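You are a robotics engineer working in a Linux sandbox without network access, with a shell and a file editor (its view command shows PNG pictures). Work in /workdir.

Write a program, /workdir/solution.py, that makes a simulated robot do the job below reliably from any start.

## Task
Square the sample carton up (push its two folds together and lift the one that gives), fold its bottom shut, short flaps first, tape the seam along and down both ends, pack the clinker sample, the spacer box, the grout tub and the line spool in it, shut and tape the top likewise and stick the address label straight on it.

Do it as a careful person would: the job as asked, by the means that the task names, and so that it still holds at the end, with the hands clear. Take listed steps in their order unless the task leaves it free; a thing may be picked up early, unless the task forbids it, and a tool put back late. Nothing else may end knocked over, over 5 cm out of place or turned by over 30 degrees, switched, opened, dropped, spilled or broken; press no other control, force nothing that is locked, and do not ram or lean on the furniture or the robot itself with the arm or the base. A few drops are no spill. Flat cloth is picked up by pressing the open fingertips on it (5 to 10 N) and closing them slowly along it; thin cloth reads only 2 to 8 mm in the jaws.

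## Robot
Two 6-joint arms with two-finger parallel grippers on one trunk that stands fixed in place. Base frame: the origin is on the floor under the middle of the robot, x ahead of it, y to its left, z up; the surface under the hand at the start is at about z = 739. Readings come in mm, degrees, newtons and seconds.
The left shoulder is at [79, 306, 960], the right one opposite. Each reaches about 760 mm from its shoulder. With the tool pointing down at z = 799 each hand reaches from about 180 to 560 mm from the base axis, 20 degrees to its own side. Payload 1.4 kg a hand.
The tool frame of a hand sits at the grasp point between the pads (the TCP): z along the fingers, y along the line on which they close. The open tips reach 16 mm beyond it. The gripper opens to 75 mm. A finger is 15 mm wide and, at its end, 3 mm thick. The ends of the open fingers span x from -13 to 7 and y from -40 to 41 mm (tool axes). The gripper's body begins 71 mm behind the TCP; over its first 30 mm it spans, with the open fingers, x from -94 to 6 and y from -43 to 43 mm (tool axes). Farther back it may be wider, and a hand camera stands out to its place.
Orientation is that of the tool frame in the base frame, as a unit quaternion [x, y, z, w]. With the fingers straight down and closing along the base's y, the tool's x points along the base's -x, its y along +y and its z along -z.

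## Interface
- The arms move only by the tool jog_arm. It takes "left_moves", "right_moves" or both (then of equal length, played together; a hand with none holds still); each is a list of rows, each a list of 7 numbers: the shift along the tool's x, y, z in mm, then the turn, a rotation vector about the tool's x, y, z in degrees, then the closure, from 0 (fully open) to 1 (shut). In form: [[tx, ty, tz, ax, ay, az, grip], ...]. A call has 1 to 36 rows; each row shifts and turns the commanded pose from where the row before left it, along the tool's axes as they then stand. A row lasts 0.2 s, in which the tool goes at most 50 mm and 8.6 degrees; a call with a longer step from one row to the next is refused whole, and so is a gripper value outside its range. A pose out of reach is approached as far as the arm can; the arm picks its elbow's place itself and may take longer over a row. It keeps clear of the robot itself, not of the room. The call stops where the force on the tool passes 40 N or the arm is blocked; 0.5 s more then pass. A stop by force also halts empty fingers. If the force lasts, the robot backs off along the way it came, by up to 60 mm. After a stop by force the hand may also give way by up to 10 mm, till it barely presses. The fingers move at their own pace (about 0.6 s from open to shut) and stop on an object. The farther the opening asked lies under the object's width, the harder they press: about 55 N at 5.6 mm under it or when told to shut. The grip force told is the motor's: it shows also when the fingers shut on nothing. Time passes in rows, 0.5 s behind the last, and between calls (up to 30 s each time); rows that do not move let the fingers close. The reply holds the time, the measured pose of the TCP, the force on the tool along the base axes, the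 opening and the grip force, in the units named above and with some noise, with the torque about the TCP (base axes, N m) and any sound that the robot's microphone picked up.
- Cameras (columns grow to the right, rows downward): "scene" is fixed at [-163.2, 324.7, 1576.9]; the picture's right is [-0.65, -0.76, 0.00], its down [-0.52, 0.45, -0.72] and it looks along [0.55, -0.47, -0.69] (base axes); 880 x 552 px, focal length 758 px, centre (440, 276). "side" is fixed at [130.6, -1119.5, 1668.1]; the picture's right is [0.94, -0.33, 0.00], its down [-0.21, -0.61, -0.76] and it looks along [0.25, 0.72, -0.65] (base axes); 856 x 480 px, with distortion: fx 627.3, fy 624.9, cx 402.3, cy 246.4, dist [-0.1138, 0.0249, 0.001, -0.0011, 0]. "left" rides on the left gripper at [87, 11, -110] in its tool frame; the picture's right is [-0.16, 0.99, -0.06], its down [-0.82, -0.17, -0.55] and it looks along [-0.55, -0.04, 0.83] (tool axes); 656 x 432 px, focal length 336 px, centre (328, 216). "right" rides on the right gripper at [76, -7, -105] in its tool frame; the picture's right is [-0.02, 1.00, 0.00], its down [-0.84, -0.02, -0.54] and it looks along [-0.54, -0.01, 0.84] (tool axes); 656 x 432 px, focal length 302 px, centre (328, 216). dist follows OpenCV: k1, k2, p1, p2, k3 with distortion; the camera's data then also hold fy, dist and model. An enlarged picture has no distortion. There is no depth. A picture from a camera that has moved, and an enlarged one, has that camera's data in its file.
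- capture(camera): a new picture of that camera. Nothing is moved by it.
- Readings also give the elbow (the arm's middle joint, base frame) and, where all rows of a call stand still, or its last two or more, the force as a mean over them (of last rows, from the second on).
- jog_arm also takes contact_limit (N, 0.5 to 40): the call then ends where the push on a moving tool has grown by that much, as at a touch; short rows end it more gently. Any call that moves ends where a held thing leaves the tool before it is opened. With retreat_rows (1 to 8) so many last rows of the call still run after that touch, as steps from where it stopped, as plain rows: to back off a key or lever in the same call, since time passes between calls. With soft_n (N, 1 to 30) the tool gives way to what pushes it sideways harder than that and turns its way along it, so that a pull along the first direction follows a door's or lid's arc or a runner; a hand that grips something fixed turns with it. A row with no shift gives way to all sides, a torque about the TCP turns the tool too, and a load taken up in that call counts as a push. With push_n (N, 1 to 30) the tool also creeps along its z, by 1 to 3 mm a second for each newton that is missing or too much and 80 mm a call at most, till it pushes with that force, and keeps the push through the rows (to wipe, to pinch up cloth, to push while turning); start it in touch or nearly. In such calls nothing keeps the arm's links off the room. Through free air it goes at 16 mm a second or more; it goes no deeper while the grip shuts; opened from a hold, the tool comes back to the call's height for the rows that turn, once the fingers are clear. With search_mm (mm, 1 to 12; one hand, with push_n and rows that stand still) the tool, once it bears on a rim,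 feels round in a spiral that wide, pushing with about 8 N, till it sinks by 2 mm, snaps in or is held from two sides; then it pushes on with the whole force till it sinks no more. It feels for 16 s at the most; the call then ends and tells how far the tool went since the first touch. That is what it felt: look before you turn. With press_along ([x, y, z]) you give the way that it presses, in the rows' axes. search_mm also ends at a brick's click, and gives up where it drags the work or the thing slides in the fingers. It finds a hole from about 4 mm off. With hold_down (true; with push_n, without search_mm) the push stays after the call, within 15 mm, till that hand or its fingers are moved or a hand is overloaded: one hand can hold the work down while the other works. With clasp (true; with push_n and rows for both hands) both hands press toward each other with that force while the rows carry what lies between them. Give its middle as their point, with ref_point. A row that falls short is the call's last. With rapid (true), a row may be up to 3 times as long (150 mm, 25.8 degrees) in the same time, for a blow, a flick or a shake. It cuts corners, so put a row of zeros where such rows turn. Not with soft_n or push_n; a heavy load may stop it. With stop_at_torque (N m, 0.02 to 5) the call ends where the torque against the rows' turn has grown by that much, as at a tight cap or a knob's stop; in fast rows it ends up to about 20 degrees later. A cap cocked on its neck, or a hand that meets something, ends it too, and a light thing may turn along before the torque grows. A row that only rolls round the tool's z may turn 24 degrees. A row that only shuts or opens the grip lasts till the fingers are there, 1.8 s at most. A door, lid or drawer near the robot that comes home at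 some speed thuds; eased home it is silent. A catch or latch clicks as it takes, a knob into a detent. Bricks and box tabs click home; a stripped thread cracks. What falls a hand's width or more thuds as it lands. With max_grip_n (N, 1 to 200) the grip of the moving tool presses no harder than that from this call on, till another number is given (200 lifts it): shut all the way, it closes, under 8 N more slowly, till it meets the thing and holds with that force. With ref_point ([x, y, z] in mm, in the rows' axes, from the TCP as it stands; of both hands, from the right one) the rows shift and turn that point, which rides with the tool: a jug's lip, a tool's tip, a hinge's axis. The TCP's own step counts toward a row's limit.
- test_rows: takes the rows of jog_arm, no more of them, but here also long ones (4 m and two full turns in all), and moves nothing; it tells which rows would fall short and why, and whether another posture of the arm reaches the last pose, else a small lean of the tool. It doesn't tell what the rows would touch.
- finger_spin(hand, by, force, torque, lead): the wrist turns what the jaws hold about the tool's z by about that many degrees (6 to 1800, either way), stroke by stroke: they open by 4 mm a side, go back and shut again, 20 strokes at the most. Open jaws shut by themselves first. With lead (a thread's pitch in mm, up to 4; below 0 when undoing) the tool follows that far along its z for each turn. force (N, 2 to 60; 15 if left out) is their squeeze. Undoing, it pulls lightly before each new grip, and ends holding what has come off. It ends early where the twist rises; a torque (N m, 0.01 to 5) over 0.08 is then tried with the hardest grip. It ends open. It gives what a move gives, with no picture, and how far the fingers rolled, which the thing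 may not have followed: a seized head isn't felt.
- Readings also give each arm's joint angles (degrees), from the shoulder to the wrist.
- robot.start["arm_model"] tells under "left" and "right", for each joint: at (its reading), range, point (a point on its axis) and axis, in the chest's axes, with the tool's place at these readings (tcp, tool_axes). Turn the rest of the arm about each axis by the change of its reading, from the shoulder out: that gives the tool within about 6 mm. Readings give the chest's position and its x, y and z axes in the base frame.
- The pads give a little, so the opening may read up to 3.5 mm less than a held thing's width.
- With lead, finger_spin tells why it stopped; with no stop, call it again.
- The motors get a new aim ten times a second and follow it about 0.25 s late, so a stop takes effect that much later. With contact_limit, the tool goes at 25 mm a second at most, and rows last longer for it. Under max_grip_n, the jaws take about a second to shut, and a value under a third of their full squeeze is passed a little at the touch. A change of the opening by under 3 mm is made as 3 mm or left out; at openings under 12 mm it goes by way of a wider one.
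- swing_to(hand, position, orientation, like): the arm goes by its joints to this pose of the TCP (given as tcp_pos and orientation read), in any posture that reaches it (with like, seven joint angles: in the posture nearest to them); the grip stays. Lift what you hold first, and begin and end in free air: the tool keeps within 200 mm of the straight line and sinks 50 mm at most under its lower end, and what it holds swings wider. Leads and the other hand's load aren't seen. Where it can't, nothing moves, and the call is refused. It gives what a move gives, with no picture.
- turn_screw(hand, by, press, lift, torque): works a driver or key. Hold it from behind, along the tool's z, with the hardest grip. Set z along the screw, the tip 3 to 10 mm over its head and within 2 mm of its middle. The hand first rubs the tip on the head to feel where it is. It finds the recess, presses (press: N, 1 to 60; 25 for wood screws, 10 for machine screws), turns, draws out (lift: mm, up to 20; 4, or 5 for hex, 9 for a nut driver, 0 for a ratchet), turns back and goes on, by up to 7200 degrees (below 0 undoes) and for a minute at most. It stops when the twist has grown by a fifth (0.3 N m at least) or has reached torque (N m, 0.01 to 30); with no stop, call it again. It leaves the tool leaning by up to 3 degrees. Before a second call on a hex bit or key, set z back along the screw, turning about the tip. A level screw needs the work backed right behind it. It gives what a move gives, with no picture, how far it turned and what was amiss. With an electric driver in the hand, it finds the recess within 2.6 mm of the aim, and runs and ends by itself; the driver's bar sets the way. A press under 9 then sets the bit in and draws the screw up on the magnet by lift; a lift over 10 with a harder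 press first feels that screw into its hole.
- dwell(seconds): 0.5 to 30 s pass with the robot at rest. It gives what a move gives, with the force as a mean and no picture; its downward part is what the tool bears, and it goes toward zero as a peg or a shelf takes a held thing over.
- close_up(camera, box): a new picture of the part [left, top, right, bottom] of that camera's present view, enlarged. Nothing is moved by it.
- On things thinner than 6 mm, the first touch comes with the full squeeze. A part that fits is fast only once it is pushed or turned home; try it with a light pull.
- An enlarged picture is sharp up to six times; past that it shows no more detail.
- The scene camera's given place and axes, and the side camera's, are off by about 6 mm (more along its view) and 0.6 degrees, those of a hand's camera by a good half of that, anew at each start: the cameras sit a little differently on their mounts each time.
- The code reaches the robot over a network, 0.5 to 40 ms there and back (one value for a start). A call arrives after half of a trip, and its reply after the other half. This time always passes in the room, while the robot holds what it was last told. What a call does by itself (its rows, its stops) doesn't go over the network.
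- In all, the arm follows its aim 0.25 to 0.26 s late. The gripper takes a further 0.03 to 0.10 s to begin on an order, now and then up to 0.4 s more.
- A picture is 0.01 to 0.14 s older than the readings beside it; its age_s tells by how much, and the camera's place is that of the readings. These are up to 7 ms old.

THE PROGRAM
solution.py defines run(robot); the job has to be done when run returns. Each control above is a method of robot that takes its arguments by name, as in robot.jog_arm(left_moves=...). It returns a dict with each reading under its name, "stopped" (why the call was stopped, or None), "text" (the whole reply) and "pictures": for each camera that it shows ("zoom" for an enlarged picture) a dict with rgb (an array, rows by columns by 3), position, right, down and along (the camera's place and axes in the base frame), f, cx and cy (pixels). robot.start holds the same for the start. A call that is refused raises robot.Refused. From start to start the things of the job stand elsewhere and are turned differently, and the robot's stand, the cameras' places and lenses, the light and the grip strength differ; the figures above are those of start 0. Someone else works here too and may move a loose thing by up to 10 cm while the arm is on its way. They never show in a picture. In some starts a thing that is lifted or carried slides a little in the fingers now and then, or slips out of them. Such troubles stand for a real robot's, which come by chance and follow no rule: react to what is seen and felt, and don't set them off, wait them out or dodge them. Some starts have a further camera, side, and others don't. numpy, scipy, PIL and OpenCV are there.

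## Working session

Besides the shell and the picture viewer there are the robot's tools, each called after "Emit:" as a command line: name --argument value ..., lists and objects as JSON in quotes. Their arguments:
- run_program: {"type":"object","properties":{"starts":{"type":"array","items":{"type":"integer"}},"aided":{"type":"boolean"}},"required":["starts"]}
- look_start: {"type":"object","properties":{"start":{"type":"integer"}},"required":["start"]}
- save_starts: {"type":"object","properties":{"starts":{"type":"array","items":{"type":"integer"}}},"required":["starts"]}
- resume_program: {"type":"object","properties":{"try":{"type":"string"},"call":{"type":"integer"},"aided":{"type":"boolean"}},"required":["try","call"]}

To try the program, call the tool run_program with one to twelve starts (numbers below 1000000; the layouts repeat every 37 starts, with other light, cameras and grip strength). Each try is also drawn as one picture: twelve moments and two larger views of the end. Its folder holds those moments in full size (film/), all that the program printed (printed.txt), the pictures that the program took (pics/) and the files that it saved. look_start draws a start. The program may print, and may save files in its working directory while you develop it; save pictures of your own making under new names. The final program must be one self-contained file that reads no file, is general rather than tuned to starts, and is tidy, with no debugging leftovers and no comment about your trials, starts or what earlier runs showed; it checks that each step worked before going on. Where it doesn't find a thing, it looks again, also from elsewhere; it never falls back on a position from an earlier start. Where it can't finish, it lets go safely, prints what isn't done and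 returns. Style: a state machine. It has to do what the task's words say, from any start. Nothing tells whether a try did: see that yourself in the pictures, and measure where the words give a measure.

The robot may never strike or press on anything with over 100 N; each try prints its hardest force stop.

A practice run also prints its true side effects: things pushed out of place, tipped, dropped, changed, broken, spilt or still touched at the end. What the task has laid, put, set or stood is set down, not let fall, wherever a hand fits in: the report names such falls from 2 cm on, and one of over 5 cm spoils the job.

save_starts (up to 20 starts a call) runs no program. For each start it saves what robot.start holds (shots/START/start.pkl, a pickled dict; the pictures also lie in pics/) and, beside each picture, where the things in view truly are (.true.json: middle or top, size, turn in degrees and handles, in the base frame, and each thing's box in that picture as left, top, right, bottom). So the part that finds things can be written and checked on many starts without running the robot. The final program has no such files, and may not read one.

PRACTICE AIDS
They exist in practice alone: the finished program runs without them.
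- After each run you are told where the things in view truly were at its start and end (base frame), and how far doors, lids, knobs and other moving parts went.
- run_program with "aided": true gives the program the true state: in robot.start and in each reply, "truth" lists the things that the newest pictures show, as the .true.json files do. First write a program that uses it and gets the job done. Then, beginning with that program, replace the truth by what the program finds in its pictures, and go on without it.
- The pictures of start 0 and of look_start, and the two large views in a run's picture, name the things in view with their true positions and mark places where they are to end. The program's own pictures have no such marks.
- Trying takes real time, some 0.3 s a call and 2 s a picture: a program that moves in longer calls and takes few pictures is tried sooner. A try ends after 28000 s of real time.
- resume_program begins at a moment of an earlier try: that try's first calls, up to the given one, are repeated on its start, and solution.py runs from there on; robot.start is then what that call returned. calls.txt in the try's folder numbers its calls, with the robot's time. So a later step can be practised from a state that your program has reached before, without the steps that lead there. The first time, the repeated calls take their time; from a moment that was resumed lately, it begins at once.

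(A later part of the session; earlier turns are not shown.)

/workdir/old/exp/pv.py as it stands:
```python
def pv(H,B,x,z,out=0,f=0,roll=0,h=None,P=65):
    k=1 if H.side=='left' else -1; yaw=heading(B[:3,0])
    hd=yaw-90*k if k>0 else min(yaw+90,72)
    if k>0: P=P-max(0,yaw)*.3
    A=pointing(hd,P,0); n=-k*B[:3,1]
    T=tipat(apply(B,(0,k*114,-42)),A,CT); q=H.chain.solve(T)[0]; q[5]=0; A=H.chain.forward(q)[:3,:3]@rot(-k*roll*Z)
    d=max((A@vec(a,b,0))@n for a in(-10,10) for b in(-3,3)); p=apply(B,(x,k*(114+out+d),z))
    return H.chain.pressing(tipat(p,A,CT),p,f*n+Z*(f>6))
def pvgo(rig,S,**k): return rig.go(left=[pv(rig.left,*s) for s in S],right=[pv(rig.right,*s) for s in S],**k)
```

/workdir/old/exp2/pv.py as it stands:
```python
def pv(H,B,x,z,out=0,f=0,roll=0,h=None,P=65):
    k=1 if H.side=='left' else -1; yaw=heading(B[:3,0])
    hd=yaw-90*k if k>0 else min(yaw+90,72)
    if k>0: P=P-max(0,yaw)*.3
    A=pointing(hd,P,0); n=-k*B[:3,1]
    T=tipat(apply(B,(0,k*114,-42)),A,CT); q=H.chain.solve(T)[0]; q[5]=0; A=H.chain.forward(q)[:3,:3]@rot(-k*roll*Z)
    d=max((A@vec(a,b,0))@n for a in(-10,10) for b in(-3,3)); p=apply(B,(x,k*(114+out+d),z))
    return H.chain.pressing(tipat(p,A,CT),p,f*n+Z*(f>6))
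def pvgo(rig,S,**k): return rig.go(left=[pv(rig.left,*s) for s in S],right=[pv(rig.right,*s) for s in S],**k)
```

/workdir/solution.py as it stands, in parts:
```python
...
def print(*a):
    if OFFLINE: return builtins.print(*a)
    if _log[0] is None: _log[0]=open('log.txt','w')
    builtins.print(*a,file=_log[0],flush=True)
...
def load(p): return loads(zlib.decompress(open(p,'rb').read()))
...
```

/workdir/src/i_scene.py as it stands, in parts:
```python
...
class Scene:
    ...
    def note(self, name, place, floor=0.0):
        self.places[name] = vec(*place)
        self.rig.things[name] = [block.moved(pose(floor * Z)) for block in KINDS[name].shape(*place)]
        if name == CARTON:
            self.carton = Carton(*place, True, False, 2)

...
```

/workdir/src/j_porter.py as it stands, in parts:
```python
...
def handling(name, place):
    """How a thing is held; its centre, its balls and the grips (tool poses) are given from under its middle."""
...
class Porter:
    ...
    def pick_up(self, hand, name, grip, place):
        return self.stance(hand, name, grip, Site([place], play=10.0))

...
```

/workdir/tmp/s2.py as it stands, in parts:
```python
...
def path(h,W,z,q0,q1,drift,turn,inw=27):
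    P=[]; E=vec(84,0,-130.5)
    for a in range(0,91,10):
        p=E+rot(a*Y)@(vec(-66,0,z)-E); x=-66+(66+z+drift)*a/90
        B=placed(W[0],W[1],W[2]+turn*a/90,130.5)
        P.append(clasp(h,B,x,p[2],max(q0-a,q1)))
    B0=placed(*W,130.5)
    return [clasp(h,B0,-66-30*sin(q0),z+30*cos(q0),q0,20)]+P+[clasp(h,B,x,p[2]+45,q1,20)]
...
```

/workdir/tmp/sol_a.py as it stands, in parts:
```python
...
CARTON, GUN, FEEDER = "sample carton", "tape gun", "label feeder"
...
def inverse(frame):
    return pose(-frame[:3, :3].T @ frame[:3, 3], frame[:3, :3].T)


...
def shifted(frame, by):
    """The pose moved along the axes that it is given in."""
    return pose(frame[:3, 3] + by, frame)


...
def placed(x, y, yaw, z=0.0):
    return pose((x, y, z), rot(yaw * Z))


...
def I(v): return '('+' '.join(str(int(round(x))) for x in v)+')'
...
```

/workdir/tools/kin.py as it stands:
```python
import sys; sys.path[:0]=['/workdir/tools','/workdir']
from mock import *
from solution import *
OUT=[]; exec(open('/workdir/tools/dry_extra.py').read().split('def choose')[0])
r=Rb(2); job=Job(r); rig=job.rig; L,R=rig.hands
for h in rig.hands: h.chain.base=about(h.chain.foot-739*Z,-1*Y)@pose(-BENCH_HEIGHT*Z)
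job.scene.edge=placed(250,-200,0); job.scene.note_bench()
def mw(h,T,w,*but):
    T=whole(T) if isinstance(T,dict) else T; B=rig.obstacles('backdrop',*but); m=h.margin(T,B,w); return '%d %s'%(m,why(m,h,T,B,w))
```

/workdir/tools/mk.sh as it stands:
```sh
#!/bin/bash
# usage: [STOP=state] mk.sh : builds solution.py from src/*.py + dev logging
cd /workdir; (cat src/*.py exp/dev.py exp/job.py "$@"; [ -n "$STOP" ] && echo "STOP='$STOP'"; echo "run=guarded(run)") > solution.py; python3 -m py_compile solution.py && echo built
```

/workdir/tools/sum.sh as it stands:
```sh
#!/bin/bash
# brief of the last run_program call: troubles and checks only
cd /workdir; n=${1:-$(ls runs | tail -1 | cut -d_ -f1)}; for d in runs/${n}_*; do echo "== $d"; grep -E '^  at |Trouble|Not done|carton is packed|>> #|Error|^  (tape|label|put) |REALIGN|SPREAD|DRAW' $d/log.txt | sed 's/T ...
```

Emit:
run_program --starts '[7,8,10]' --aided true

```text
start 7: the program ran to its end; ended at 634 s after 560 calls; force stops 0; side effects: none; picture: runs/089_start7/film.png
truly, at the start (base frame, mm): sample carton middle [446.0, -208.0, 750.0], turned -85.0 degrees; clinker sample middle [425.0, -16.0, 761.0], turned 24.0 degrees; sample carton inside top [402.0, -211.0, 832.0], turned -85.0 degrees; spacer box middle [412.0, 145.0, 766.0], turned -28.0 degrees; grout tub middle [379.0, 54.0, 769.0], turned 20.0 degrees; line spool middle [340.0, 284.0, 765.0], turned 153.0 degrees; address label middle [592.0, 49.0, 823.0], turned -83.0 degrees; sample carton left bottom flap middle [357.0, -185.0, 757.0], turned to 0.0 degrees (shut 90.0, open 0.0); sample carton front bottom flap middle [355.0, -215.0, 750.0], turned to 0.0 degrees (shut 90.0, open 0.0); sample carton left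 wall middle [444.0, -178.0, 757.0], turned to 2.0 degrees (shut 90.0, open 0.0); sample carton back bottom flap middle [368.0, -374.0, 760.0], turned to 0.0 degrees (shut 90.0, open 0.0); sample carton right bottom flap middle [374.0, -404.0, 753.0], turned to -0.0 degrees (shut 90.0, open 0.0); sample carton back wall middle [459.0, -367.0, 760.0], turned to 178.0 degrees (shut 90.0, open 0.0); sample carton left top flap middle [531.0, -171.0, 757.0], turned to 0.0 degrees (shut 90.0, open 0.0); sample carton front top flap middle [537.0, -200.0, 750.0], turned to 0.0 degrees (shut 90.0, open 0.0); sample carton right wall middle [461.0, -397.0, 753.0], turned to 2.0 degrees (shut 90.0, open 0.0)
truly, at the end (base frame, mm): sample carton middle [375.0, -274.0, 880.0], turned -63.0 degrees; clinker sample middle [472.0, 32.0, 761.0], turned -120.0 degrees; sample carton inside top [448.0, -237.0, 924.0], turned -63.0 degrees; spacer box middle [412.0, 145.0, 766.0], turned -28.0 degrees; grout tub middle [379.0, 54.0, 769.0], turned 20.0 degrees; line spool middle [340.0, 284.0, 765.0], turned 153.0 degrees; address label middle [592.0, 49.0, 823.0], turned -83.0 degrees; sample carton front bottom flap middle [370.0, -276.0, 971.0], turned to -8.3 degrees (shut 90.0, open 0.0); sample carton front top flap middle [376.0, -273.0, 788.0], turned to 0.7 degrees (shut 90.0, open 0.0); sample carton right bottom flap middle [503.0, -346.0, 967.0], turned to -0.0 degrees (shut 90.0, open 0.0); sample carton right wall middle [503.0, -345.0, 880.0], turned to 82.7 degrees (shut 90.0, open 0.0); crayon pack middle [528.0, 286.0, 759.0], turned 39.0 degrees; sample carton right top flap middle [503.0, -345.0, 792.0], turned to 0.1 degrees (shut 90.0, open 0.0); sample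 carton left bottom flap middle [402.0, -146.0, 967.0], turned to 0.0 degrees (shut 90.0, open 0.0); sample carton left wall middle [402.0, -146.0, 880.0], turned to 82.7 degrees (shut 90.0, open 0.0); sample carton back bottom flap middle [534.0, -215.0, 971.0], turned to -7.9 degrees (shut 90.0, open 0.0)
truly, parts that move: sample carton left bottom flap turns from 90 (shut) to 0 (open) degrees: 0 at the start, 0 to 0 on the way, 0 at the end; sample carton front bottom flap turns from 90 (shut) to 0 (open) degrees: 0 at the start, -21.4 to 0.1 on the way, -8.3 at the end; sample carton left wall turns from 90 (shut) to 0 (open) degrees: 2 at the start, 2 to 135 on the way, 82.7 at the end; sample carton back bottom flap turns from 90 (shut) to 0 (open) degrees: 0 at the start, -20.5 to 0.2 on the way, -7.9 at the end; sample carton right bottom flap turns from 90 (shut) to 0 (open) degrees: -0 at the start, -0 to -0 on the way, -0 at the end; sample carton back wall turns from 90 (shut) to 0 (open) degrees: 178 at the start, 45 to 178 on the way, 97.3 at the end; sample carton left top flap turns from 90 (shut) to 0 (open) degrees: 0 at the start, 0 to 0 on the way, 0 at the end; sample carton front top flap turns from 90 (shut) to 0 (open) degrees: 0 at the start, 0 to 1.4 on the way, 0.7 at the end

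start 8: the program ran to its end; ended at 2157 s after 1897 calls; force stops 0; side effects: none; picture: runs/089_start8/film.png
truly, at the start (base frame, mm): sample carton middle [491.0, -177.0, 750.0], turned -91.0 degrees; clinker sample middle [323.0, 209.0, 760.0], turned -66.0 degrees; sample carton inside top [446.0, -176.0, 831.0], turned -91.0 degrees; spacer box middle [331.0, 61.0, 765.0], turned 113.0 degrees; grout tub middle [419.0, 5.0, 767.0], turned -176.0 degrees; line spool middle [427.0, 152.0, 765.0], turned -72.0 degrees; address label middle [567.0, 73.0, 823.0], turned -70.0 degrees; sample carton left bottom flap middle [404.0, -145.0, 756.0], turned to 0.0 degrees (shut 90.0, open 0.0); sample carton front bottom flap middle [399.0, -175.0, 750.0], turned to 0.0 degrees (shut 90.0, open 0.0); sample carton left wall middle [491.0, -146.0, 756.0], turned to 2.0 degrees (shut 90.0, open 0.0); sample carton back bottom flap middle [397.0, -335.0, 759.0], turned to 0.0 degrees (shut 90.0, open 0.0); sample carton right bottom flap middle [400.0, -365.0, 753.0], turned to -0.0 degrees (shut 90.0, open 0.0); sample carton back wall middle [488.0, -336.0, 759.0], turned to 178.0 degrees (shut 90.0, open 0.0); sample carton right wall middle [488.0, -367.0, 753.0], turned to 2.0 degrees (shut 90.0, open 0.0); sample carton left top flap middle [579.0, -148.0, 756.0], turned to 0.0 degrees (shut 90.0, open 0.0); sample carton front top flap middle [582.0, -178.0, 750.0], turned to 0.0 degrees (shut 90.0, open 0.0)
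truly, at the end (base frame, mm): sample carton middle [540.0, -176.0, 800.0], turned -54.0 degrees; clinker sample middle [440.0, -218.0, 767.0], turned -56.0 degrees; sample carton inside top [473.0, -223.0, 756.0], turned -54.0 degrees; grout tub middle [500.0, -283.0, 774.0], turned 0.0 degrees; address label middle [441.0, -240.0, 853.0], turned -144.0 degrees; sample carton back wall middle [403.0, -265.0, 800.0], turned to 87.8 degrees (shut 90.0, open 0.0); sample carton back top flap middle [436.0, -242.0, 851.0], turned to 90.2 degrees (shut 90.0, open 0.0); crayon pack middle [501.0, 240.0, 758.0], turned 1.0 degrees; red tape gun middle [493.0, -626.0, 777.0], turned 24.0 degrees; sample carton right top flap middle [514.0, -278.0, 847.0], turned to 89.9 degrees (shut 90.0, open 0.0); sample carton back bottom flap middle [436.0, -242.0, 750.0], turned to 90.0 degrees (shut 90.0, open 0.0); sample carton right wall middle [536.0, -312.0, 800.0], turned to 92.2 degrees (shut 90.0, open 0.0); sample carton left top flap middle [428.0, -164.0, 847.0], turned to 89.9 degrees (shut 90.0, open 0.0); sample carton right bottom flap middle [514.0, -278.0, 753.0], turned to 89.7 degrees (shut 90.0, open 0.0); sample carton front top flap middle [506.0, -199.0, 851.0], turned to 90.2 degrees (shut 90.0, open 0.0); sample carton left wall middle [406.0, -130.0, 800.0], turned to 92.2 degrees (shut 90.0, open 0.0)
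truly, parts that move: sample carton left bottom flap turns from 90 (shut) to 0 (open) degrees: 0 at the start, -0.5 to 127.7 on the way, 89.7 at the end; sample carton front bottom flap turns from 90 (shut) to 0 (open) degrees: 0 at the start, -21.4 to 90.3 on the way, 90 at the end; sample carton left wall turns from 90 (shut) to 0 (open) degrees: 2 at the start, 2 to 135 on the way, 92.2 at the end; sample carton back bottom flap turns from 90 (shut) to 0 (open) degrees: 0 at the start, -20.4 to 90.3 on the way, 90 at the end; sample carton right bottom flap turns from 90 (shut) to 0 (open) degrees: -0 at the start, -0 to 125 on the way, 89.7 at the end; sample carton back wall turns from 90 (shut) to 0 (open) degrees: 178 at the start, 45 to 178 on the way, 87.8 at the end; sample carton right wall turns from 90 (shut) to 0 (open) degrees: 2 at the start, 2 to 135 on the way, 92.2 at the end; sample carton left top flap turns from 90 (shut) to 0 (open) degrees: 0 at the start, -4.7 to 121.4 on the way, 89.9 at the end

start 10: the program ran to its end; ended at 587 s after 507 calls; force stops 0; side effects: none; picture: runs/089_start10/film.png
truly, at the start (base frame, mm): sample carton middle [472.0, -97.0, 751.0], turned -98.0 degrees; clinker sample middle [367.0, 250.0, 763.0], turned -42.0 degrees; sample carton inside top [428.0, -92.0, 833.0], turned -98.0 degrees; spacer box middle [301.0, 75.0, 766.0], turned 179.0 degrees; grout tub middle [533.0, 246.0, 770.0], turned 175.0 degrees; line spool middle [276.0, 165.0, 768.0], turned 136.0 degrees; address label middle [497.0, 136.0, 825.0], turned -85.0 degrees; sample carton left bottom flap middle [390.0, -56.0, 758.0], turned to 0.0 degrees (shut 90.0, open 0.0); sample carton front bottom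 flap middle [382.0, -85.0, 751.0], turned to 0.0 degrees (shut 90.0, open 0.0); sample carton back bottom flap middle [361.0, -244.0, 761.0], turned to 0.0 degrees (shut 90.0, open 0.0); sample carton left wall middle [476.0, -67.0, 758.0], turned to 2.0 degrees (shut 90.0, open 0.0); sample carton right bottom flap middle [361.0, -274.0, 754.0], turned to -0.0 degrees (shut 90.0, open 0.0); label feeder middle [523.0, 138.0, 787.0], turned -85.0 degrees; sample carton back wall middle [451.0, -256.0, 761.0], turned to 178.0 degrees (shut 90.0, open 0.0); crayon pack middle [472.0, 350.0, 761.0], turned 11.0 degrees; sample carton right wall middle [447.0, -286.0, 754.0], turned to 2.0 degrees (shut 90.0, open 0.0)
truly, at the end (base frame, mm): sample carton middle [392.0, -259.0, 881.0], turned -58.0 degrees; clinker sample middle [367.0, 250.0, 763.0], turned -42.0 degrees; sample carton inside top [461.0, -216.0, 926.0], turned -58.0 degrees; spacer box middle [301.0, 75.0, 766.0], turned 179.0 degrees; grout tub middle [533.0, 246.0, 770.0], turned 175.0 degrees; line spool middle [276.0, 165.0, 768.0], turned 136.0 degrees; address label middle [497.0, 136.0, 825.0], turned -85.0 degrees; crayon pack middle [472.0, 350.0, 761.0], turned 11.0 degrees; sample carton front bottom flap middle [392.0, -258.0, 972.0], turned to 0.6 degrees (shut 90.0, open 0.0); red tape gun middle [446.0, -516.0, 779.0], turned -39.0 degrees; sample carton front top flap middle [392.0, -258.0, 790.0], turned to 1.0 degrees (shut 90.0, open 0.0); sample carton right bottom flap middle [524.0, -320.0, 969.0], turned to 0.0 degrees (shut 90.0, open 0.0); spare tape roll middle [449.0, -688.0, 774.0], turned -89.0 degrees; sample carton right wall middle [524.0, -320.0, 881.0], turned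 to 82.7 degrees (shut 90.0, open 0.0); sample carton right top flap middle [524.0, -320.0, 794.0], turned to -0.0 degrees (shut 90.0, open 0.0); label feeder middle [523.0, 138.0, 787.0], turned -85.0 degrees
truly, parts that move: sample carton left bottom flap turns from 90 (shut) to 0 (open) degrees: 0 at the start, 0 to 3.4 on the way, 1.3 at the end; sample carton front bottom flap turns from 90 (shut) to 0 (open) degrees: 0 at the start, 0 to 0.6 on the way, 0.6 at the end; sample carton back bottom flap turns from 90 (shut) to 0 (open) degrees: 0 at the start, -7.9 to 6.1 on the way, 1.2 at the end; sample carton left wall turns from 90 (shut) to 0 (open) degrees: 2 at the start, 2 to 135 on the way, 82.7 at the end; sample carton right bottom flap turns from 90 (shut) to 0 (open) degrees: -0 at the start, -0 to -0 on the way, 0 at the end; sample carton back wall turns from 90 (shut) to 0 (open) degrees: 178 at the start, 45 to 178 on the way, 97.3 at the end; sample carton right wall turns from 90 (shut) to 0 (open) degrees: 2 at the start, 2 to 135 on the way, 82.7 at the end; sample carton right top flap turns from 90 (shut) to 0 (open) degrees: -0 at the start, -0 to -0 on the way, -0 at the end
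```

```bash
cd /workdir && tools/sum.sh; grep -hA2 -E 'SPREAD|REALIGN' runs/089_*/log.txt | grep -v '^--' | cut -c1-200
```

```text
== runs/089_start10
 142 DRAW 286 REALIGN 314 SPREAD  at spread>reach>travel>jog
! shut and tape the bottom: left hand would fall short: row 31 (row 31: the arm would meet the other arm; short by 20.0 mm and 2.0 degrees; no clear posture reaches the l
  tape ------------- ------------- (True, True)
 340 SPREAD  at spread>reach>travel>jog
! shut and tape the bottom: left hand would fall short: row 30, 31 (row 30: the arm would meet the other arm; short by 7.0 mm and 1.0 degrees; no clear posture reaches th
  tape ------------- ------------- (True, True)
 366 SPREAD  at spread>reach>travel>jog
! shut and tape the bottom: left hand would fall short: row 31 (row 31: the arm would meet the other arm; short by 20.0 mm and 2.0 degrees; no clear posture reaches the l
  tape ------------- ------------- (True, True)
 394 SPREAD  at spread>reach>travel>jog
! shut and tape the bottom: left hand would fall short: row 30, 31 (row 30: the arm would meet the other arm; short by 8.0 mm and 1.0 degrees; no clear posture reaches th
  tape ------------- ------------- (True, True)
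 420 SPREAD  at spread>reach>travel>jog
! shut and tape the bottom: left hand would fall short: row 31 (row 31: the arm would meet the other arm; short by 20.0 mm and 2.0 degrees; no clear posture reaches the l
  tape ------------- ------------- (True, True)
 446 SPREAD  at spread>reach>travel>jog
! shut and tape the bottom: left hand would fall short: row 30, 31 (row 30: the arm would meet the other arm; short by 5.0 mm and 1.0 degrees; no clear posture reaches th
  tape ------------- ------------- (True, True)
 472 SPREAD  at spread>reach>travel>jog
! shut and tape the bottom: left hand would fall short: row 30, 31 (row 30: the arm would meet the other arm; short by 6.0 mm and 1.0 degrees; no clear posture reaches th
  tape ------------- ------------- (True, True)
Not done: shut and tape the bottom; pack the grout tub; pack the line spool; pack the clinker sample; pack the spacer box; shut and tape the top; stick the label on; put 
== runs/089_start7
 300 SPREAD  at spread>reach>travel>jog
! shut and tape the bottom: left hand would fall short: row 32 (row 32: the arm would meet the other arm; short by 11.0 mm and 1.0 degrees; another posture of the arm rea
  tape ------------- ------------- (True, True)
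 326 SPREAD  at spread>reach>travel>jog
! shut and tape the bottom: left hand would fall short: row 33 (row 33: the arm would meet the other arm; short by 12.0 mm and 1.0 degrees; no clear posture reaches the l
  tape ------------- ------------- (True, True)
 354 SPREAD  at ready_gun>shift_gun>bring>take
! shut and tape the bottom: the right hand did not get the tape gun
  tape ------------- ------------- (False, True)
  at ready_gun>shift_gun>bring>take
! shut and tape the bottom: the right hand did not get the tape gun
  tape ------------- ------------- (True, True)
  at ready_gun>shift_gun>bring>approach
! shut and tape the bottom: no hand can get at the tape gun
  tape ------------- ------------- (True, True)
  at ready_gun>shift_gun
! shut and tape the bottom: there is no room for the tape gun
  tape ------------- ------------- (True, True)
  at ready_gun>shift_gun
! shut and tape the bottom: there is no room for the tape gun
  tape ------------- ------------- (False, True)
Not done: shut and tape the bottom; pack the grout tub; pack the line spool; pack the clinker sample; pack the spacer box; shut and tape the top; stick the label on; put 
== runs/089_start8
 302 SPREAD 374 REALIGN  tape 9999999999900 6632121111000 (True, False)
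  at tape
! shut and tape the bottom: the tape does not lie along the seam and down both ends
  tape 9999999999900 9854322221000 (True, True)
  at tape>readings_for
! shut and tape the bottom: the right hand cannot reach [ 632. -469.  332.]
  tape 9999999999900 9653211100000 (True, False)
  tape 9999999999910 9653212111000 (True, False)
  at tape
! shut and tape the bottom: the tape does not lie along the seam and down both ends
  tape 9999999999910 9985332211000 (True, True)
  tape 9999999999900 8863222110000 (True, True)
 1162 REALIGN 1190 SPREAD  at pack>bring>take>jog
! pack the grout tub: stopped in row 7 (right hand): the held thing left the tool; the commanded pose is now the measured one
  at recover>let_go>break_off>put
! pack the grout tub: something is in the way of the grout tub
  grout m10 (-13 -72 -28) 56  line m4 (38 77 -30) 77  clinker m0 (-31 17 -36) 0 1451 REALIGN  spacer m1 (42 -8 -30) 1 1561 REALIGN  tape 9999999999999 9235234544433 (True, True)
  label (-1 -1 3 2 0 -1) q0.55 true (0 -1 -2) 0 tilt 40
  label (-4 2 0 0 0 0) q0.43 true (1 2 -5) 0 tilt 0
The carton is packed, taped and labelled.
286 REALIGN
  314 track (468 -220 32) W83 (2 -1 2 1) q0.49 | true d(0 0 1)(0 0 0) W83 F 1 0 1 1
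314 SPREAD
  at spread>reach>travel>jog
  322 trouble d(0 0 1)(0 0 0) W83 F 1 0 1 1 R(-82 -11 104)f(3 0 1)w39.5 
340 SPREAD
  at spread>reach>travel>jog
  348 trouble  R(-81 -8 104)f(1 0 1)w39.5 
366 SPREAD
  at spread>reach>travel>jog
  376 trouble d(-1 -1 1)(0 0 0) W83 F 1 0 1 1 R(-80 -10 104)f(1 -1 0)w39.5 
394 SPREAD
  at spread>reach>travel>jog
  402 trouble  R(-81 -8 104)f(2 -1 0)w39.5 
420 SPREAD
  at spread>reach>travel>jog
  428 trouble d(0 0 1)(0 0 0) W83 F 1 0 1 1 R(-82 -10 104)f(1 -1 1)w39.5 
446 SPREAD
  at spread>reach>travel>jog
  454 trouble  R(-81 -10 104)f(1 1 1)w39.5 
472 SPREAD
  at spread>reach>travel>jog
  480 trouble  R(-82 -8 104)f(1 -1 0)w39.5 
300 SPREAD
  at spread>reach>travel>jog
  308 trouble d(0 0 1)(0 0 0) W82 F 0 -0 0 -0 R(-81 -10 103)f(0 0 -1)w39.7 
326 SPREAD
  at spread>reach>travel>jog
  336 trouble  R(-82 -10 103)f(1 0 0)w39.7 
354 SPREAD
  373 apart d(-2 -2 2)(0 0 -1) W83 F 0 -0 -21 -20 L(106 12 101)f(-4 2 0)w2.6 R(-102 -10 99)f(3 0 1)w2.6 
  391 track (443 -243 27) W83 (0 0 -7 -8) q0.48 | true d(0 0 1)(0 0 0) W83 F 0 -0 -8 -8
302 SPREAD
  317 apart d(-3 0 1)(0 0 0) W83 F 0 -0 -21 -20 L(106 10 102)f(-4 2 0)w2.8 R(-101 -11 99)f(3 0 1)w2.4 
  335 track (469 -221 33) W83 (0 0 -9 -9) q0.49 | true d(0 0 1)(0 0 0) W83 F 0 -0 -8 -8
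374 REALIGN
  402 track (470 -226 32) W88 (0 70 -10 -9) q0.48 | true d(0 0 1)(0 0 0) W88 F 0 70 -8 -8
402 READY_GUN
1162 REALIGN
  1190 track (469 -224 32) W93 (2 -2 3 1) q0.44 | true d(1 -6 -2)(0 0 0) W92 F 1 0 1 1
1190 SPREAD
  1205 apart d(-1 -6 -2)(0 0 0) W92 F 1 0 -21 -20 L(107 26 103)f(-3 1 0)w2.4 R(-103 -5 102)f(3 0 1)w2.8 
  1223 track (470 -226 32) W93 (1 -3 -8 -8) q0.43 | true d(0 -5 -2)(0 0 1) W92 F 1 -0 -8 -8
1451 REALIGN
  1481 track (469 -223 33) W93 (-1 -1 -8 -8) q0.43 | true d(0 -6 -2)(0 0 0) W92 F -2 -0 -8 -8
1481 PACK
1561 REALIGN
  1589 track (468 -223 33) W88 (-2 68 -8 -8) q0.53 | true d(0 0 -2)(0 0 0) W92 F -2 66 -8 -8
1589 FOLD_SHORT
```

```bash
cd /workdir && cat tools/simclr.py | head -40; sed -n '/^391 READY/,$p' runs/089_start7/log.txt | head -24 | cut -c1-200; grep -n "find tape" runs/089_start7/log.txt | head -3; cat tools/pv.py
```

```text
def seg(b,p,q,r):
    t=np.clip((b[:,:3]-p)@(q-p)/((q-p)@(q-p)),0,1); return (np.linalg.norm(b[:,:3]-p-t[:,None]*(q-p),axis=1)-b[:,3]-r).min()
def cq(h,a): return h.model.solve(h.command_for(h.chain.solve(a.tool)[0],a))[0]
def rballs(T):
    s=R.shape(0)[:47].copy(); s[10:19,3]+=20.5; return np.vstack(R.model.balls([cq(R,a) for a in T],s))
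def simclr(l,b):
    M=L.model; K=M.links(l); f,u=carried(inverse(K[2]),b),carried(inverse(K[1]),b)
    return min(ball_clearance(M.balls(l,L.shape(0))[:50],b),seg(f,M.point[2]+(11,-36,65),M.point[3],28.6),seg(u,M.point[2]-19*Y,M.point[2]+19*Y,22))-15
391 READY_GUN
  404 find tape gun (600 -523 61) q0.57 err (-1 4 0)
  at ready_gun>shift_gun>bring>take
  416 trouble d(0 0 1)(0 0 0) W83 F ? -0 ? ? 
Trouble in trying to shut and tape the bottom: the right hand did not get the tape gun
416 RECOVER
  432 track (443 -242 27) W83 (1 0 -6 -8) q0.48 | true d(0 -1 1)(0 0 0) W83 F 0 -0 -8 -8
  tape ------------- ------------- (False, True)
432 READY_GUN
  443 find tape gun (599 -522 60) q0.57 err (0 3 -1)
  at ready_gun>shift_gun>bring>take
  463 trouble d(0 -1 1)(0 0 0) W83 F ? -0 ? ? 
Trouble in trying to shut and tape the bottom: the right hand did not get the tape gun
463 RECOVER
  479 track (443 -243 27) W83 (1 0 -6 -9) q0.48 | true d(0 -1 1)(0 0 0) W83 F 0 -0 -8 -8
  tape ------------- ------------- (True, True)
479 READY_GUN
  492 find tape gun (597 -537 77) q0.54 err (-1 2 0)
  at ready_gun>shift_gun>bring>approach
  497 trouble  
Trouble in trying to shut and tape the bottom: no hand can get at the tape gun
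497 RECOVER
  515 track (442 -242 27) W83 (0 -1 -7 -9) q0.47 | true d(0 -1 1)(0 0 0) W83 F 0 -0 -8 -8
  tape ------------- ------------- (True, True)
36:  404 find tape gun (600 -523 61) q0.57 err (-1 4 0)
44:  443 find tape gun (599 -522 60) q0.57 err (0 3 -1)
52:  492 find tape gun (597 -537 77) q0.54 err (-1 2 0)
# pv.py START [index=-1] [size]: views of a saved track without overlay -> tmp/m.jpg
import sys,glob; sys.path[:0]=['/workdir']
from solution import *
r=sorted(glob.glob('runs/*_start'+sys.argv[1]) if '_' not in sys.argv[1] else ['runs/'+sys.argv[1]])[-1]; d=load(sorted(glob.glob(r+'/p*.pkl'))[int((sys.argv+[-1])[2])]); s=int((sys.argv+[400]*2)[3])
sheet([overlay(v,d['carton'].blocks(),s,1.05,[Block(v.frame,(9,9,9))]) for v in d['views'] if len(sys.argv)<5 or v.camera in sys.argv[4:]],'tmp/m.jpg',len(sys.argv[4:]) or len(d['views']))
```

```bash
cd /workdir && sed -n '/HOLD_SHUT/,/TIP_OVER/p' runs/089_start8/log.txt | head -72 | cut -c1-190
```

```text
496 HOLD_SHUT
  500 track (470 -222 32) W93 (90 90 90 90) q0.41 | true d(-1 0 1)(0 0 0) W92 F 90 90 90 72
  523 track (469 -222 32) W93 (90 90 90 90) q0.46 | true d(-1 0 1)(0 0 1) W92 F 90 90 90 90
523 TAPE
  535 find tape gun (536 -596 18) q0.67 err (1 2 -1)
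  552 track (469 -223 33) W93 (90 90 90 90) q0.47 | true d(-1 1 1)(0 0 0) W92 F 90 90 90 90
  slip tape gun (-1 0 1 0 -1 0) q0.48 true centre (-36 -10 30)(-129 -28 30)
  562 stick d(-1 1 1)(0 0 0) W92 F 90 90 90 90 L(2 59 50)f(1 1 19)w48.8 roller(1 -121 2) lean -31 f(1 -7 -4) r
  588 edge lag -5 d(0 1 1)(0 0 0) W92 F 90 90 90 90 L(68 74 50)f(1 0 17)w0.0 roller(1 129 58) lean 58 f(-1 0 -4) rrrrrrrrrrr
  591 end lag 3  L(68 75 50)f(2 0 16)w0.0 roller(-2 119 4) lean 59 f(0 5 -2) rr
  594 cut d(1 1 1)(0 0 0) W92 F 90 90 90 90 L(68 75 50)f(1 0 16)w0.0 roller(-2 120 -5) lean 49 f(1 5 -3) 
  597 cut  L(68 75 50)f(0 2 16)w0.0 roller(-3 120 -11) lean 42 f(0 2 -4) snap
  633 track (470 -222 33) W93 (90 90 90 90) q0.45 | true d(-1 0 1)(0 0 0) W92 F 90 90 90 90
  tape 9999999999900 6632121111000 (True, False)
  at tape
  635 trouble d(-1 0 1)(0 0 0) W92 F 90 90 90 90 
Trouble in trying to shut and tape the bottom: the tape does not lie along the seam and down both ends
635 RECOVER
  651 track (469 -222 33) W93 (90 90 85 90) q0.47 | true d(0 0 1)(0 0 0) W92 F 90 90 90 90
  tape 9999999999900 9854322221000 (True, True)
651 READY_GUN
651 FOLD_SHORT
651 HOLD_SHUT
  655 track (470 -222 33) W93 (90 90 86 90) q0.47 | true d(-1 0 1)(0 0 0) W92 F 90 90 90 90
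  676 track (470 -223 33) W93 (90 90 85 85) q0.43 | true d(0 0 1)(0 0 0) W92 F 90 90 90 90
676 TAPE
  684 find tape gun (538 -597 17) q0.73 err (1 2 0)
  705 track (470 -223 33) W93 (90 90 90 90) q0.42 | true d(-1 0 1)(0 0 0) W92 F 90 90 90 90
  slip tape gun (-2 0 2 0 6 0) q0.49 true centre (-34 -9 25)(-127 -27 37)
  at tape>readings_for
  712 trouble  L(0 66 50)f(0 2 20)w48.8 roller(19 -176 43) lean -28 f(1 -2 -4) 
Trouble in trying to shut and tape the bottom: the right hand cannot reach [ 632. -469.  332.]
712 RECOVER
  747 track (470 -223 33) W92 (92 90 91 92) q0.46 | true d(0 0 1)(0 0 0) W92 F 90 90 90 90
  tape 9999999999900 9653211100000 (True, False)
747 READY_GUN
747 FOLD_SHORT
747 HOLD_SHUT
  751 track (470 -222 33) W93 (90 90 91 90) q0.47 | true d(-1 0 1)(0 0 0) W92 F 90 90 90 90
  776 track (471 -224 33) W93 (90 90 86 85) q0.42 | true d(-1 0 1)(0 0 0) W92 F 90 90 90 90
776 TAPE
  784 find tape gun (544 -604 13) q0.70 err (1 2 0)
  794 find tape gun (544 -604 13) q0.66 err (1 2 0)
  821 track (471 -224 33) W93 (90 90 90 90) q0.43 | true d(-1 0 1)(0 0 0) W92 F 90 90 90 90
  slip tape gun (-2 0 2 0 -1 0) q0.49 true centre (-35 -9 32)(-129 -28 32)
  831 stick  L(-2 66 49)f(0 2 20)w48.8 roller(2 -121 2) lean -31 f(0 -6 -4) r
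  857 edge lag -5  L(69 75 50)f(1 0 17)w0.0 roller(0 130 58) lean 58 f(0 0 -4) rrrrrrrrrr
  860 end lag 3  L(69 75 50)f(1 0 16)w0.0 roller(-3 119 4) lean 58 f(0 4 -3) rr
  863 cut  L(69 75 50)f(1 0 16)w0.0 roller(-2 120 -4) lean 49 f(-1 1 -3) 
  866 cut  L(69 75 50)f(-1 0 15)w0.0 roller(-1 120 -10) lean 42 f(0 3 -4) snap
  902 track (471 -224 33) W93 (90 90 90 90) q0.46 | true d(-1 0 1)(0 0 0) W92 F 90 90 90 90
  tape 9999999999910 9653212111000 (True, False)
  at tape
  904 trouble  
Trouble in trying to shut and tape the bottom: the tape does not lie along the seam and down both ends
904 RECOVER
  920 track (471 -223 33) W93 (90 91 85 85) q0.46 | true d(-1 0 1)(0 0 0) W92 F 90 90 90 90
  tape 9999999999910 9985332211000 (True, True)
920 READY_GUN
  929 find tape gun (545 -607 13) q0.62 err (1 2 0)
  955 find tape gun (514 -605 23) q0.58 err (1 0 -1)
955 READY_GUN
955 FOLD_SHORT
955 HOLD_SHUT
  959 track (471 -224 32) W93 (90 90 86 90) q0.44 | true d(0 0 1)(0 0 0) W92 F ? 90 90 ?
  982 track (472 -224 32) W93 (90 90 86 85) q0.44 | true d(-1 0 1)(0 0 0) W92 F 90 90 90 90
982 TAPE
  990 find tape gun (514 -605 23) q0.68 err (0 0 -1)
  1007 track (472 -225 33) W93 (90 90 90 90) q0.43 | true d(0 1 1)(0 0 0) W92 F 90 90 90 90
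  slip tape gun (-1 0 3 0 0 0) q0.50 true centre (-35 -9 31)(-129 -27 32)
  1019 stick d(0 1 1)(0 0 0) W92 F 90 90 90 90 L(0 65 50)f(0 2 19)w48.8 roller(2 -121 0) lean -31 f(1 -7 -4) 
  1045 edge lag -5  L(68 75 50)f(-1 0 16)w0.0 roller(0 129 59) lean 58 f(0 -1 -4) rrrrrrrrrrr
```

```bash
cd /workdir && ls runs/089_start8/p*.pkl | wc -l; python3 - <<'EOF'
import sys,glob; sys.path[:0]=['/workdir']
from solution import *
ims=[]
F=[f for f in sorted(glob.glob('runs/089_start8/p*.pkl'))]
for i,f in enumerate(F):
    d=load(f); c=d['carton']
    if c.flaps.min()>72 and not c.lying: builtins.print(i,f[-7:],c.sealed,[v.camera[0] for v in d['views']],end='; ')
EOF
python3 tools/pv.py 8 9 420 right side scene; grep -E "^(40[4-9]|41[0-6]|44[3-9]|45[0-9]|46[0-3]) " runs/089_start7/trace.txt | cut -d'|' -f1 | cut -c1-110
```

```text
42
6 p07.pkl False ['l', 'r', 's', 's']; 7 p08.pkl False ['l', 'r', 's', 's']; 8 p09.pkl False ['l', 'r', 's', 's']; 9 p11.pkl False ['l', 'r', 's', 's']; 10 p13.pkl False ['l', 'r', 's', 's']; 11 p14.pkl False ['l', 'r', 's', 's']; 12 p15.pkl False ['l', 'r', 's', 's']; 13 p16.pkl False ['l', 'r', 's', 's']; 14 p19.pkl False ['l', 'r', 's', 's']; 15 p20.pkl False ['l', 'r', 's', 's']; 16 p21.pkl False ['l', 'r', 's', 's']; 17 p22.pkl False ['l', 'r', 's', 's']; 18 p24.pkl False ['l', 'r', 's', 's']; 19 p26.pkl False ['l', 'r', 's', 's']; 20 p27.pkl False ['l', 'r', 's', 's']; 21 p28.pkl False ['l', 'r', 's', 's']; 22 p29.pkl False ['l', 'r', 's', 's']; 23 p31.pkl False ['l', 'r', 's', 's']; 37 p47.pkl True ['l', 'r', 's', 's']; 38 p48.pkl True ['l', 'r', 's', 's']; 39 p49.pkl True ['l', 'r', 's', 's']; 40 p51.pkl True ['l', 'r', 's', 's']; 41 p54.pkl True ['l', 'r', 's', 's']; 405 <genexpr><take R(-48 -403 -70)e(1 0 1)f(0 -1 0)w39.0 d(0 0 1)(0 0 0) W83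 F ? -0 ? ?  
407 <genexpr><take R(-50 -404 -117)e(-1 0 -1)f(0 0 0)w39.0 d(0 0 1)(0 0 0) W83 F ? -0 ? ?  
409 <genexpr><grip R(-49 -403 -113)e(0 0 3)f(-1 2 5)w31.4 d(0 0 1)(0 0 0) W83 F ? -0 ? ?  
411 <genexpr><grip R(-50 -403 -115)e(-1 0 1)f(0 -1 1)w38.4 d(0 0 1)(0 0 0) W83 F ? -0 ? ?  
413 <genexpr><take R(-49 -407 -43)e(0 -3 3)f(-2 2 0)w38.4 d(0 0 1)(0 0 0) W83 F ? -0 ? ?  
444 <genexpr><take R(-50 -403 -74)e(0 1 -3)f(1 -3 0)w38.4 d(0 -1 1)(0 0 0) W83 F ? -0 ? ?  
446 <genexpr><settle R(-52 -400 -78)e(-1 3 -8)f(-2 3 0)w38.4 d(0 -1 1)(0 0 0) W83 F ? -0 ? ?  
448 <genexpr><settle R(-50 -405 -68)e(0 -1 2)f(2 -4 0)w38.4 d(0 -1 1)(0 0 0) W83 F ? -0 ? ?  
450 <genexpr><take R(-43 -421 -75)e(7 -16 40)f(-1 2 5)w38.4   
452 <genexpr><settle R(-42 -424 -79)e(8 -19 37)f(-4 3 7)w38.4 d(0 -1 1)(0 0 0) W83 F ? -0 ? ?  
454 <genexpr><settle R(-42 -424 -81)e(8 -20 34)f(-2 3 9)w38.4   
456 <genexpr><grip R(-45 -420 -89)e(5 -15 26)f(-2 3 7)w0.0 d(0 -1 1)(0 0 0) W83 F ? -0 ? ?  
458 <genexpr><grip R(-37 -431 -81)e(12 -26 34)f(0 0 8)w38.7   
460 <genexpr><take R(-53 -404 -48)e(-2 -1 -2)f(-4 6 -1)w39.0 d(0 -1 1)(0 0 0) W83 F ? -0 ? ?  
```

View /workdir/tmp/m.jpg

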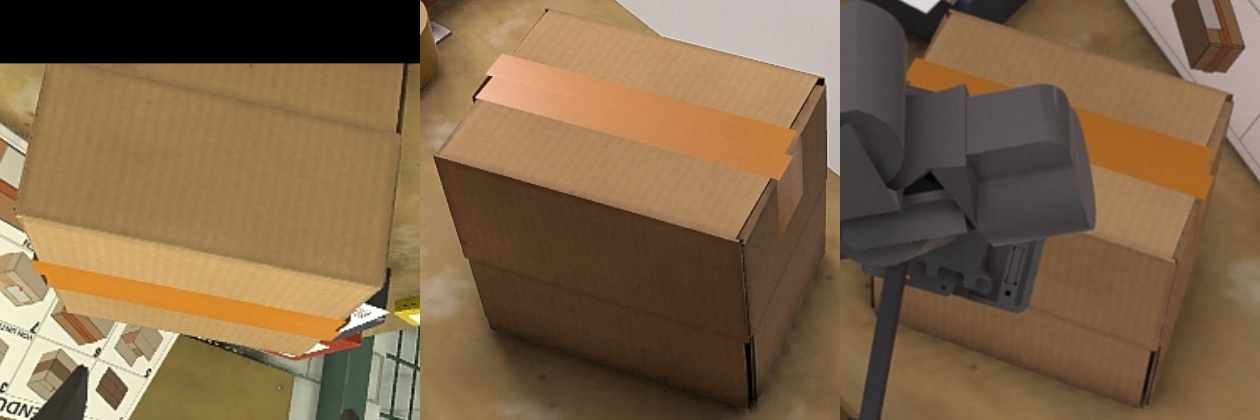

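```bash
cd /workdir && cat > tools/gp.py <<'EOF'
exec(open('/workdir/tools/kin.py').read())
import glob; P=builtins.print
d=load(sorted(glob.glob('runs/089_start7/p*.pkl'))[4]); rig.things=d['things']; job.scene.note(GUN,(600,-523,61))
for g in handling(GUN,None).grips:
    t,_,m=job.porter.pick_up(R,GUN,g,job.scene.places[GUN]); T=inverse(placed(600,-523,61))@t
    P(I(g[:3,3]),I(100*T[:3,2]),'%.0f'%m,mw(R,[t,shifted(t,70*Z)],31,GUN))
EOF
python3 tools/gp.py; ls runs/089_start7/*.png | xargs -n1 basename | tr '\n' ' '; ls runs/089_start7/pics | tail -5
```

```text
(-86 -28 28) (17 -42 -89) 5 9 r#0/2:fing-e roll
(-92 -28 28) (50 -37 -78) 10 15 r#0/2:fing-bench
(-86 -28 28) (71 -30 -64) -119 -114 r#1/2:far
(-106 -28 28) (26 -41 -88) 10 15 r#0/2:fing-bench
film.png p01_track.png p02_track.png p03_trouble.png p04_track.png p05_trouble.png p06_track.png p07_track.png p08_trouble.png p09_track.png p10_trouble.png p11_track.png p12_trouble.png p13_track.png p14_trouble.png p15_track.png p16_trouble.png p17_track.png 589_right.png
590_zoom.json
590_zoom.png
591_zoom.json
591_zoom.png
```

```bash
cd /workdir && sed -n '/^1223 PACK/,/put grout/p' runs/089_start8/log.txt | cut -c1-170; awk '$1>=1232 && $1<=1275' runs/089_start8/trace.txt | cut -d'|' -f1 | sed 's/ d(.*F [-0-9? ]*/ /' | cut -c1-100
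```

```text
1223 PACK
  1234 find grout tub (403 82 0) q0.64 err (0 1 0)
  at pack>bring>take>jog
  1244 trouble d(0 -5 -2)(0 0 1) W92 F 1 ? ? -8 
Trouble in trying to pack the grout tub: stopped in row 7 (right hand): the held thing left the tool; the commanded pose is now the measured one
1244 RECOVER
  at recover>let_go>break_off>put
  1261 trouble  
Trouble in trying to pack the grout tub: something is in the way of the grout tub
1261 RECOVER
  1270 find grout tub (394 79 0) q0.53 err (1 0 0)
  1284 track (469 -226 32) W93 (1 -2 -8 -8) q0.43 | true d(0 -5 -2)(0 0 1) W92 F 1 -0 -8 -8
1284 PACK
  1297 find grout tub (393 79 0) q0.52 err (0 0 0)
  put grout tub m10 (-13 -72 -28) yaw 56
1235 <genexpr><take R(106 304 13)e(0 1 1)f(1 0 0)w68.8 
1237 <genexpr><take R(106 304 -33)e(0 1 0)f(-2 0 0)w68.8 
1239 <genexpr><grip R(105 305 -37)e(-1 1 -4)f(1 0 0)w49.2 
1241 <genexpr><take R(106 305 29)e(0 1 -8)f(-1 -1 0)w28.8 
1245 <genexpr><back_off R(107 306 31)e(1 2 3)f(5 0 -1)w20.4 
1247 <genexpr><back_off L(155 643 139)e(0 1 0)f(0 1 0)w74.8 
1249 <genexpr><travel R(107 304 41)e(1 1 5)f(2 0 0)w2.0 
1252 <genexpr><put R(107 306 -8)e(1 2 5)f(0 0 2)w0.0 
1254 <genexpr><settle R(105 303 -15)e(-1 0 -2)f(-2 1 0)w0.0 
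1256 <genexpr><settle R(106 304 -15)e(0 0 -2)f(1 1 0)w0.0 
1258 <genexpr><put R(111 307 -17)e(5 3 17)f(-2 1 2)w0.0 
1262 <genexpr><back_off R(112 309 -13)e(1 2 4)f(5 -1 -1)w0.0 
1264 <genexpr><back_off R(109 281 66)e(0 1 1)f(2 1 0)w0.0 
1266 <genexpr><back_off L(155 643 139)e(0 0 0)f(0 0 0)w74.8 
1271 <genexpr><travel L(-44 328 220)e(-3 2 -2)f(1 -1 0)w74.8 
1274 <genexpr><travel R(-22 34 265)e(0 0 -1)f(1 -1 2)w75.2 
```

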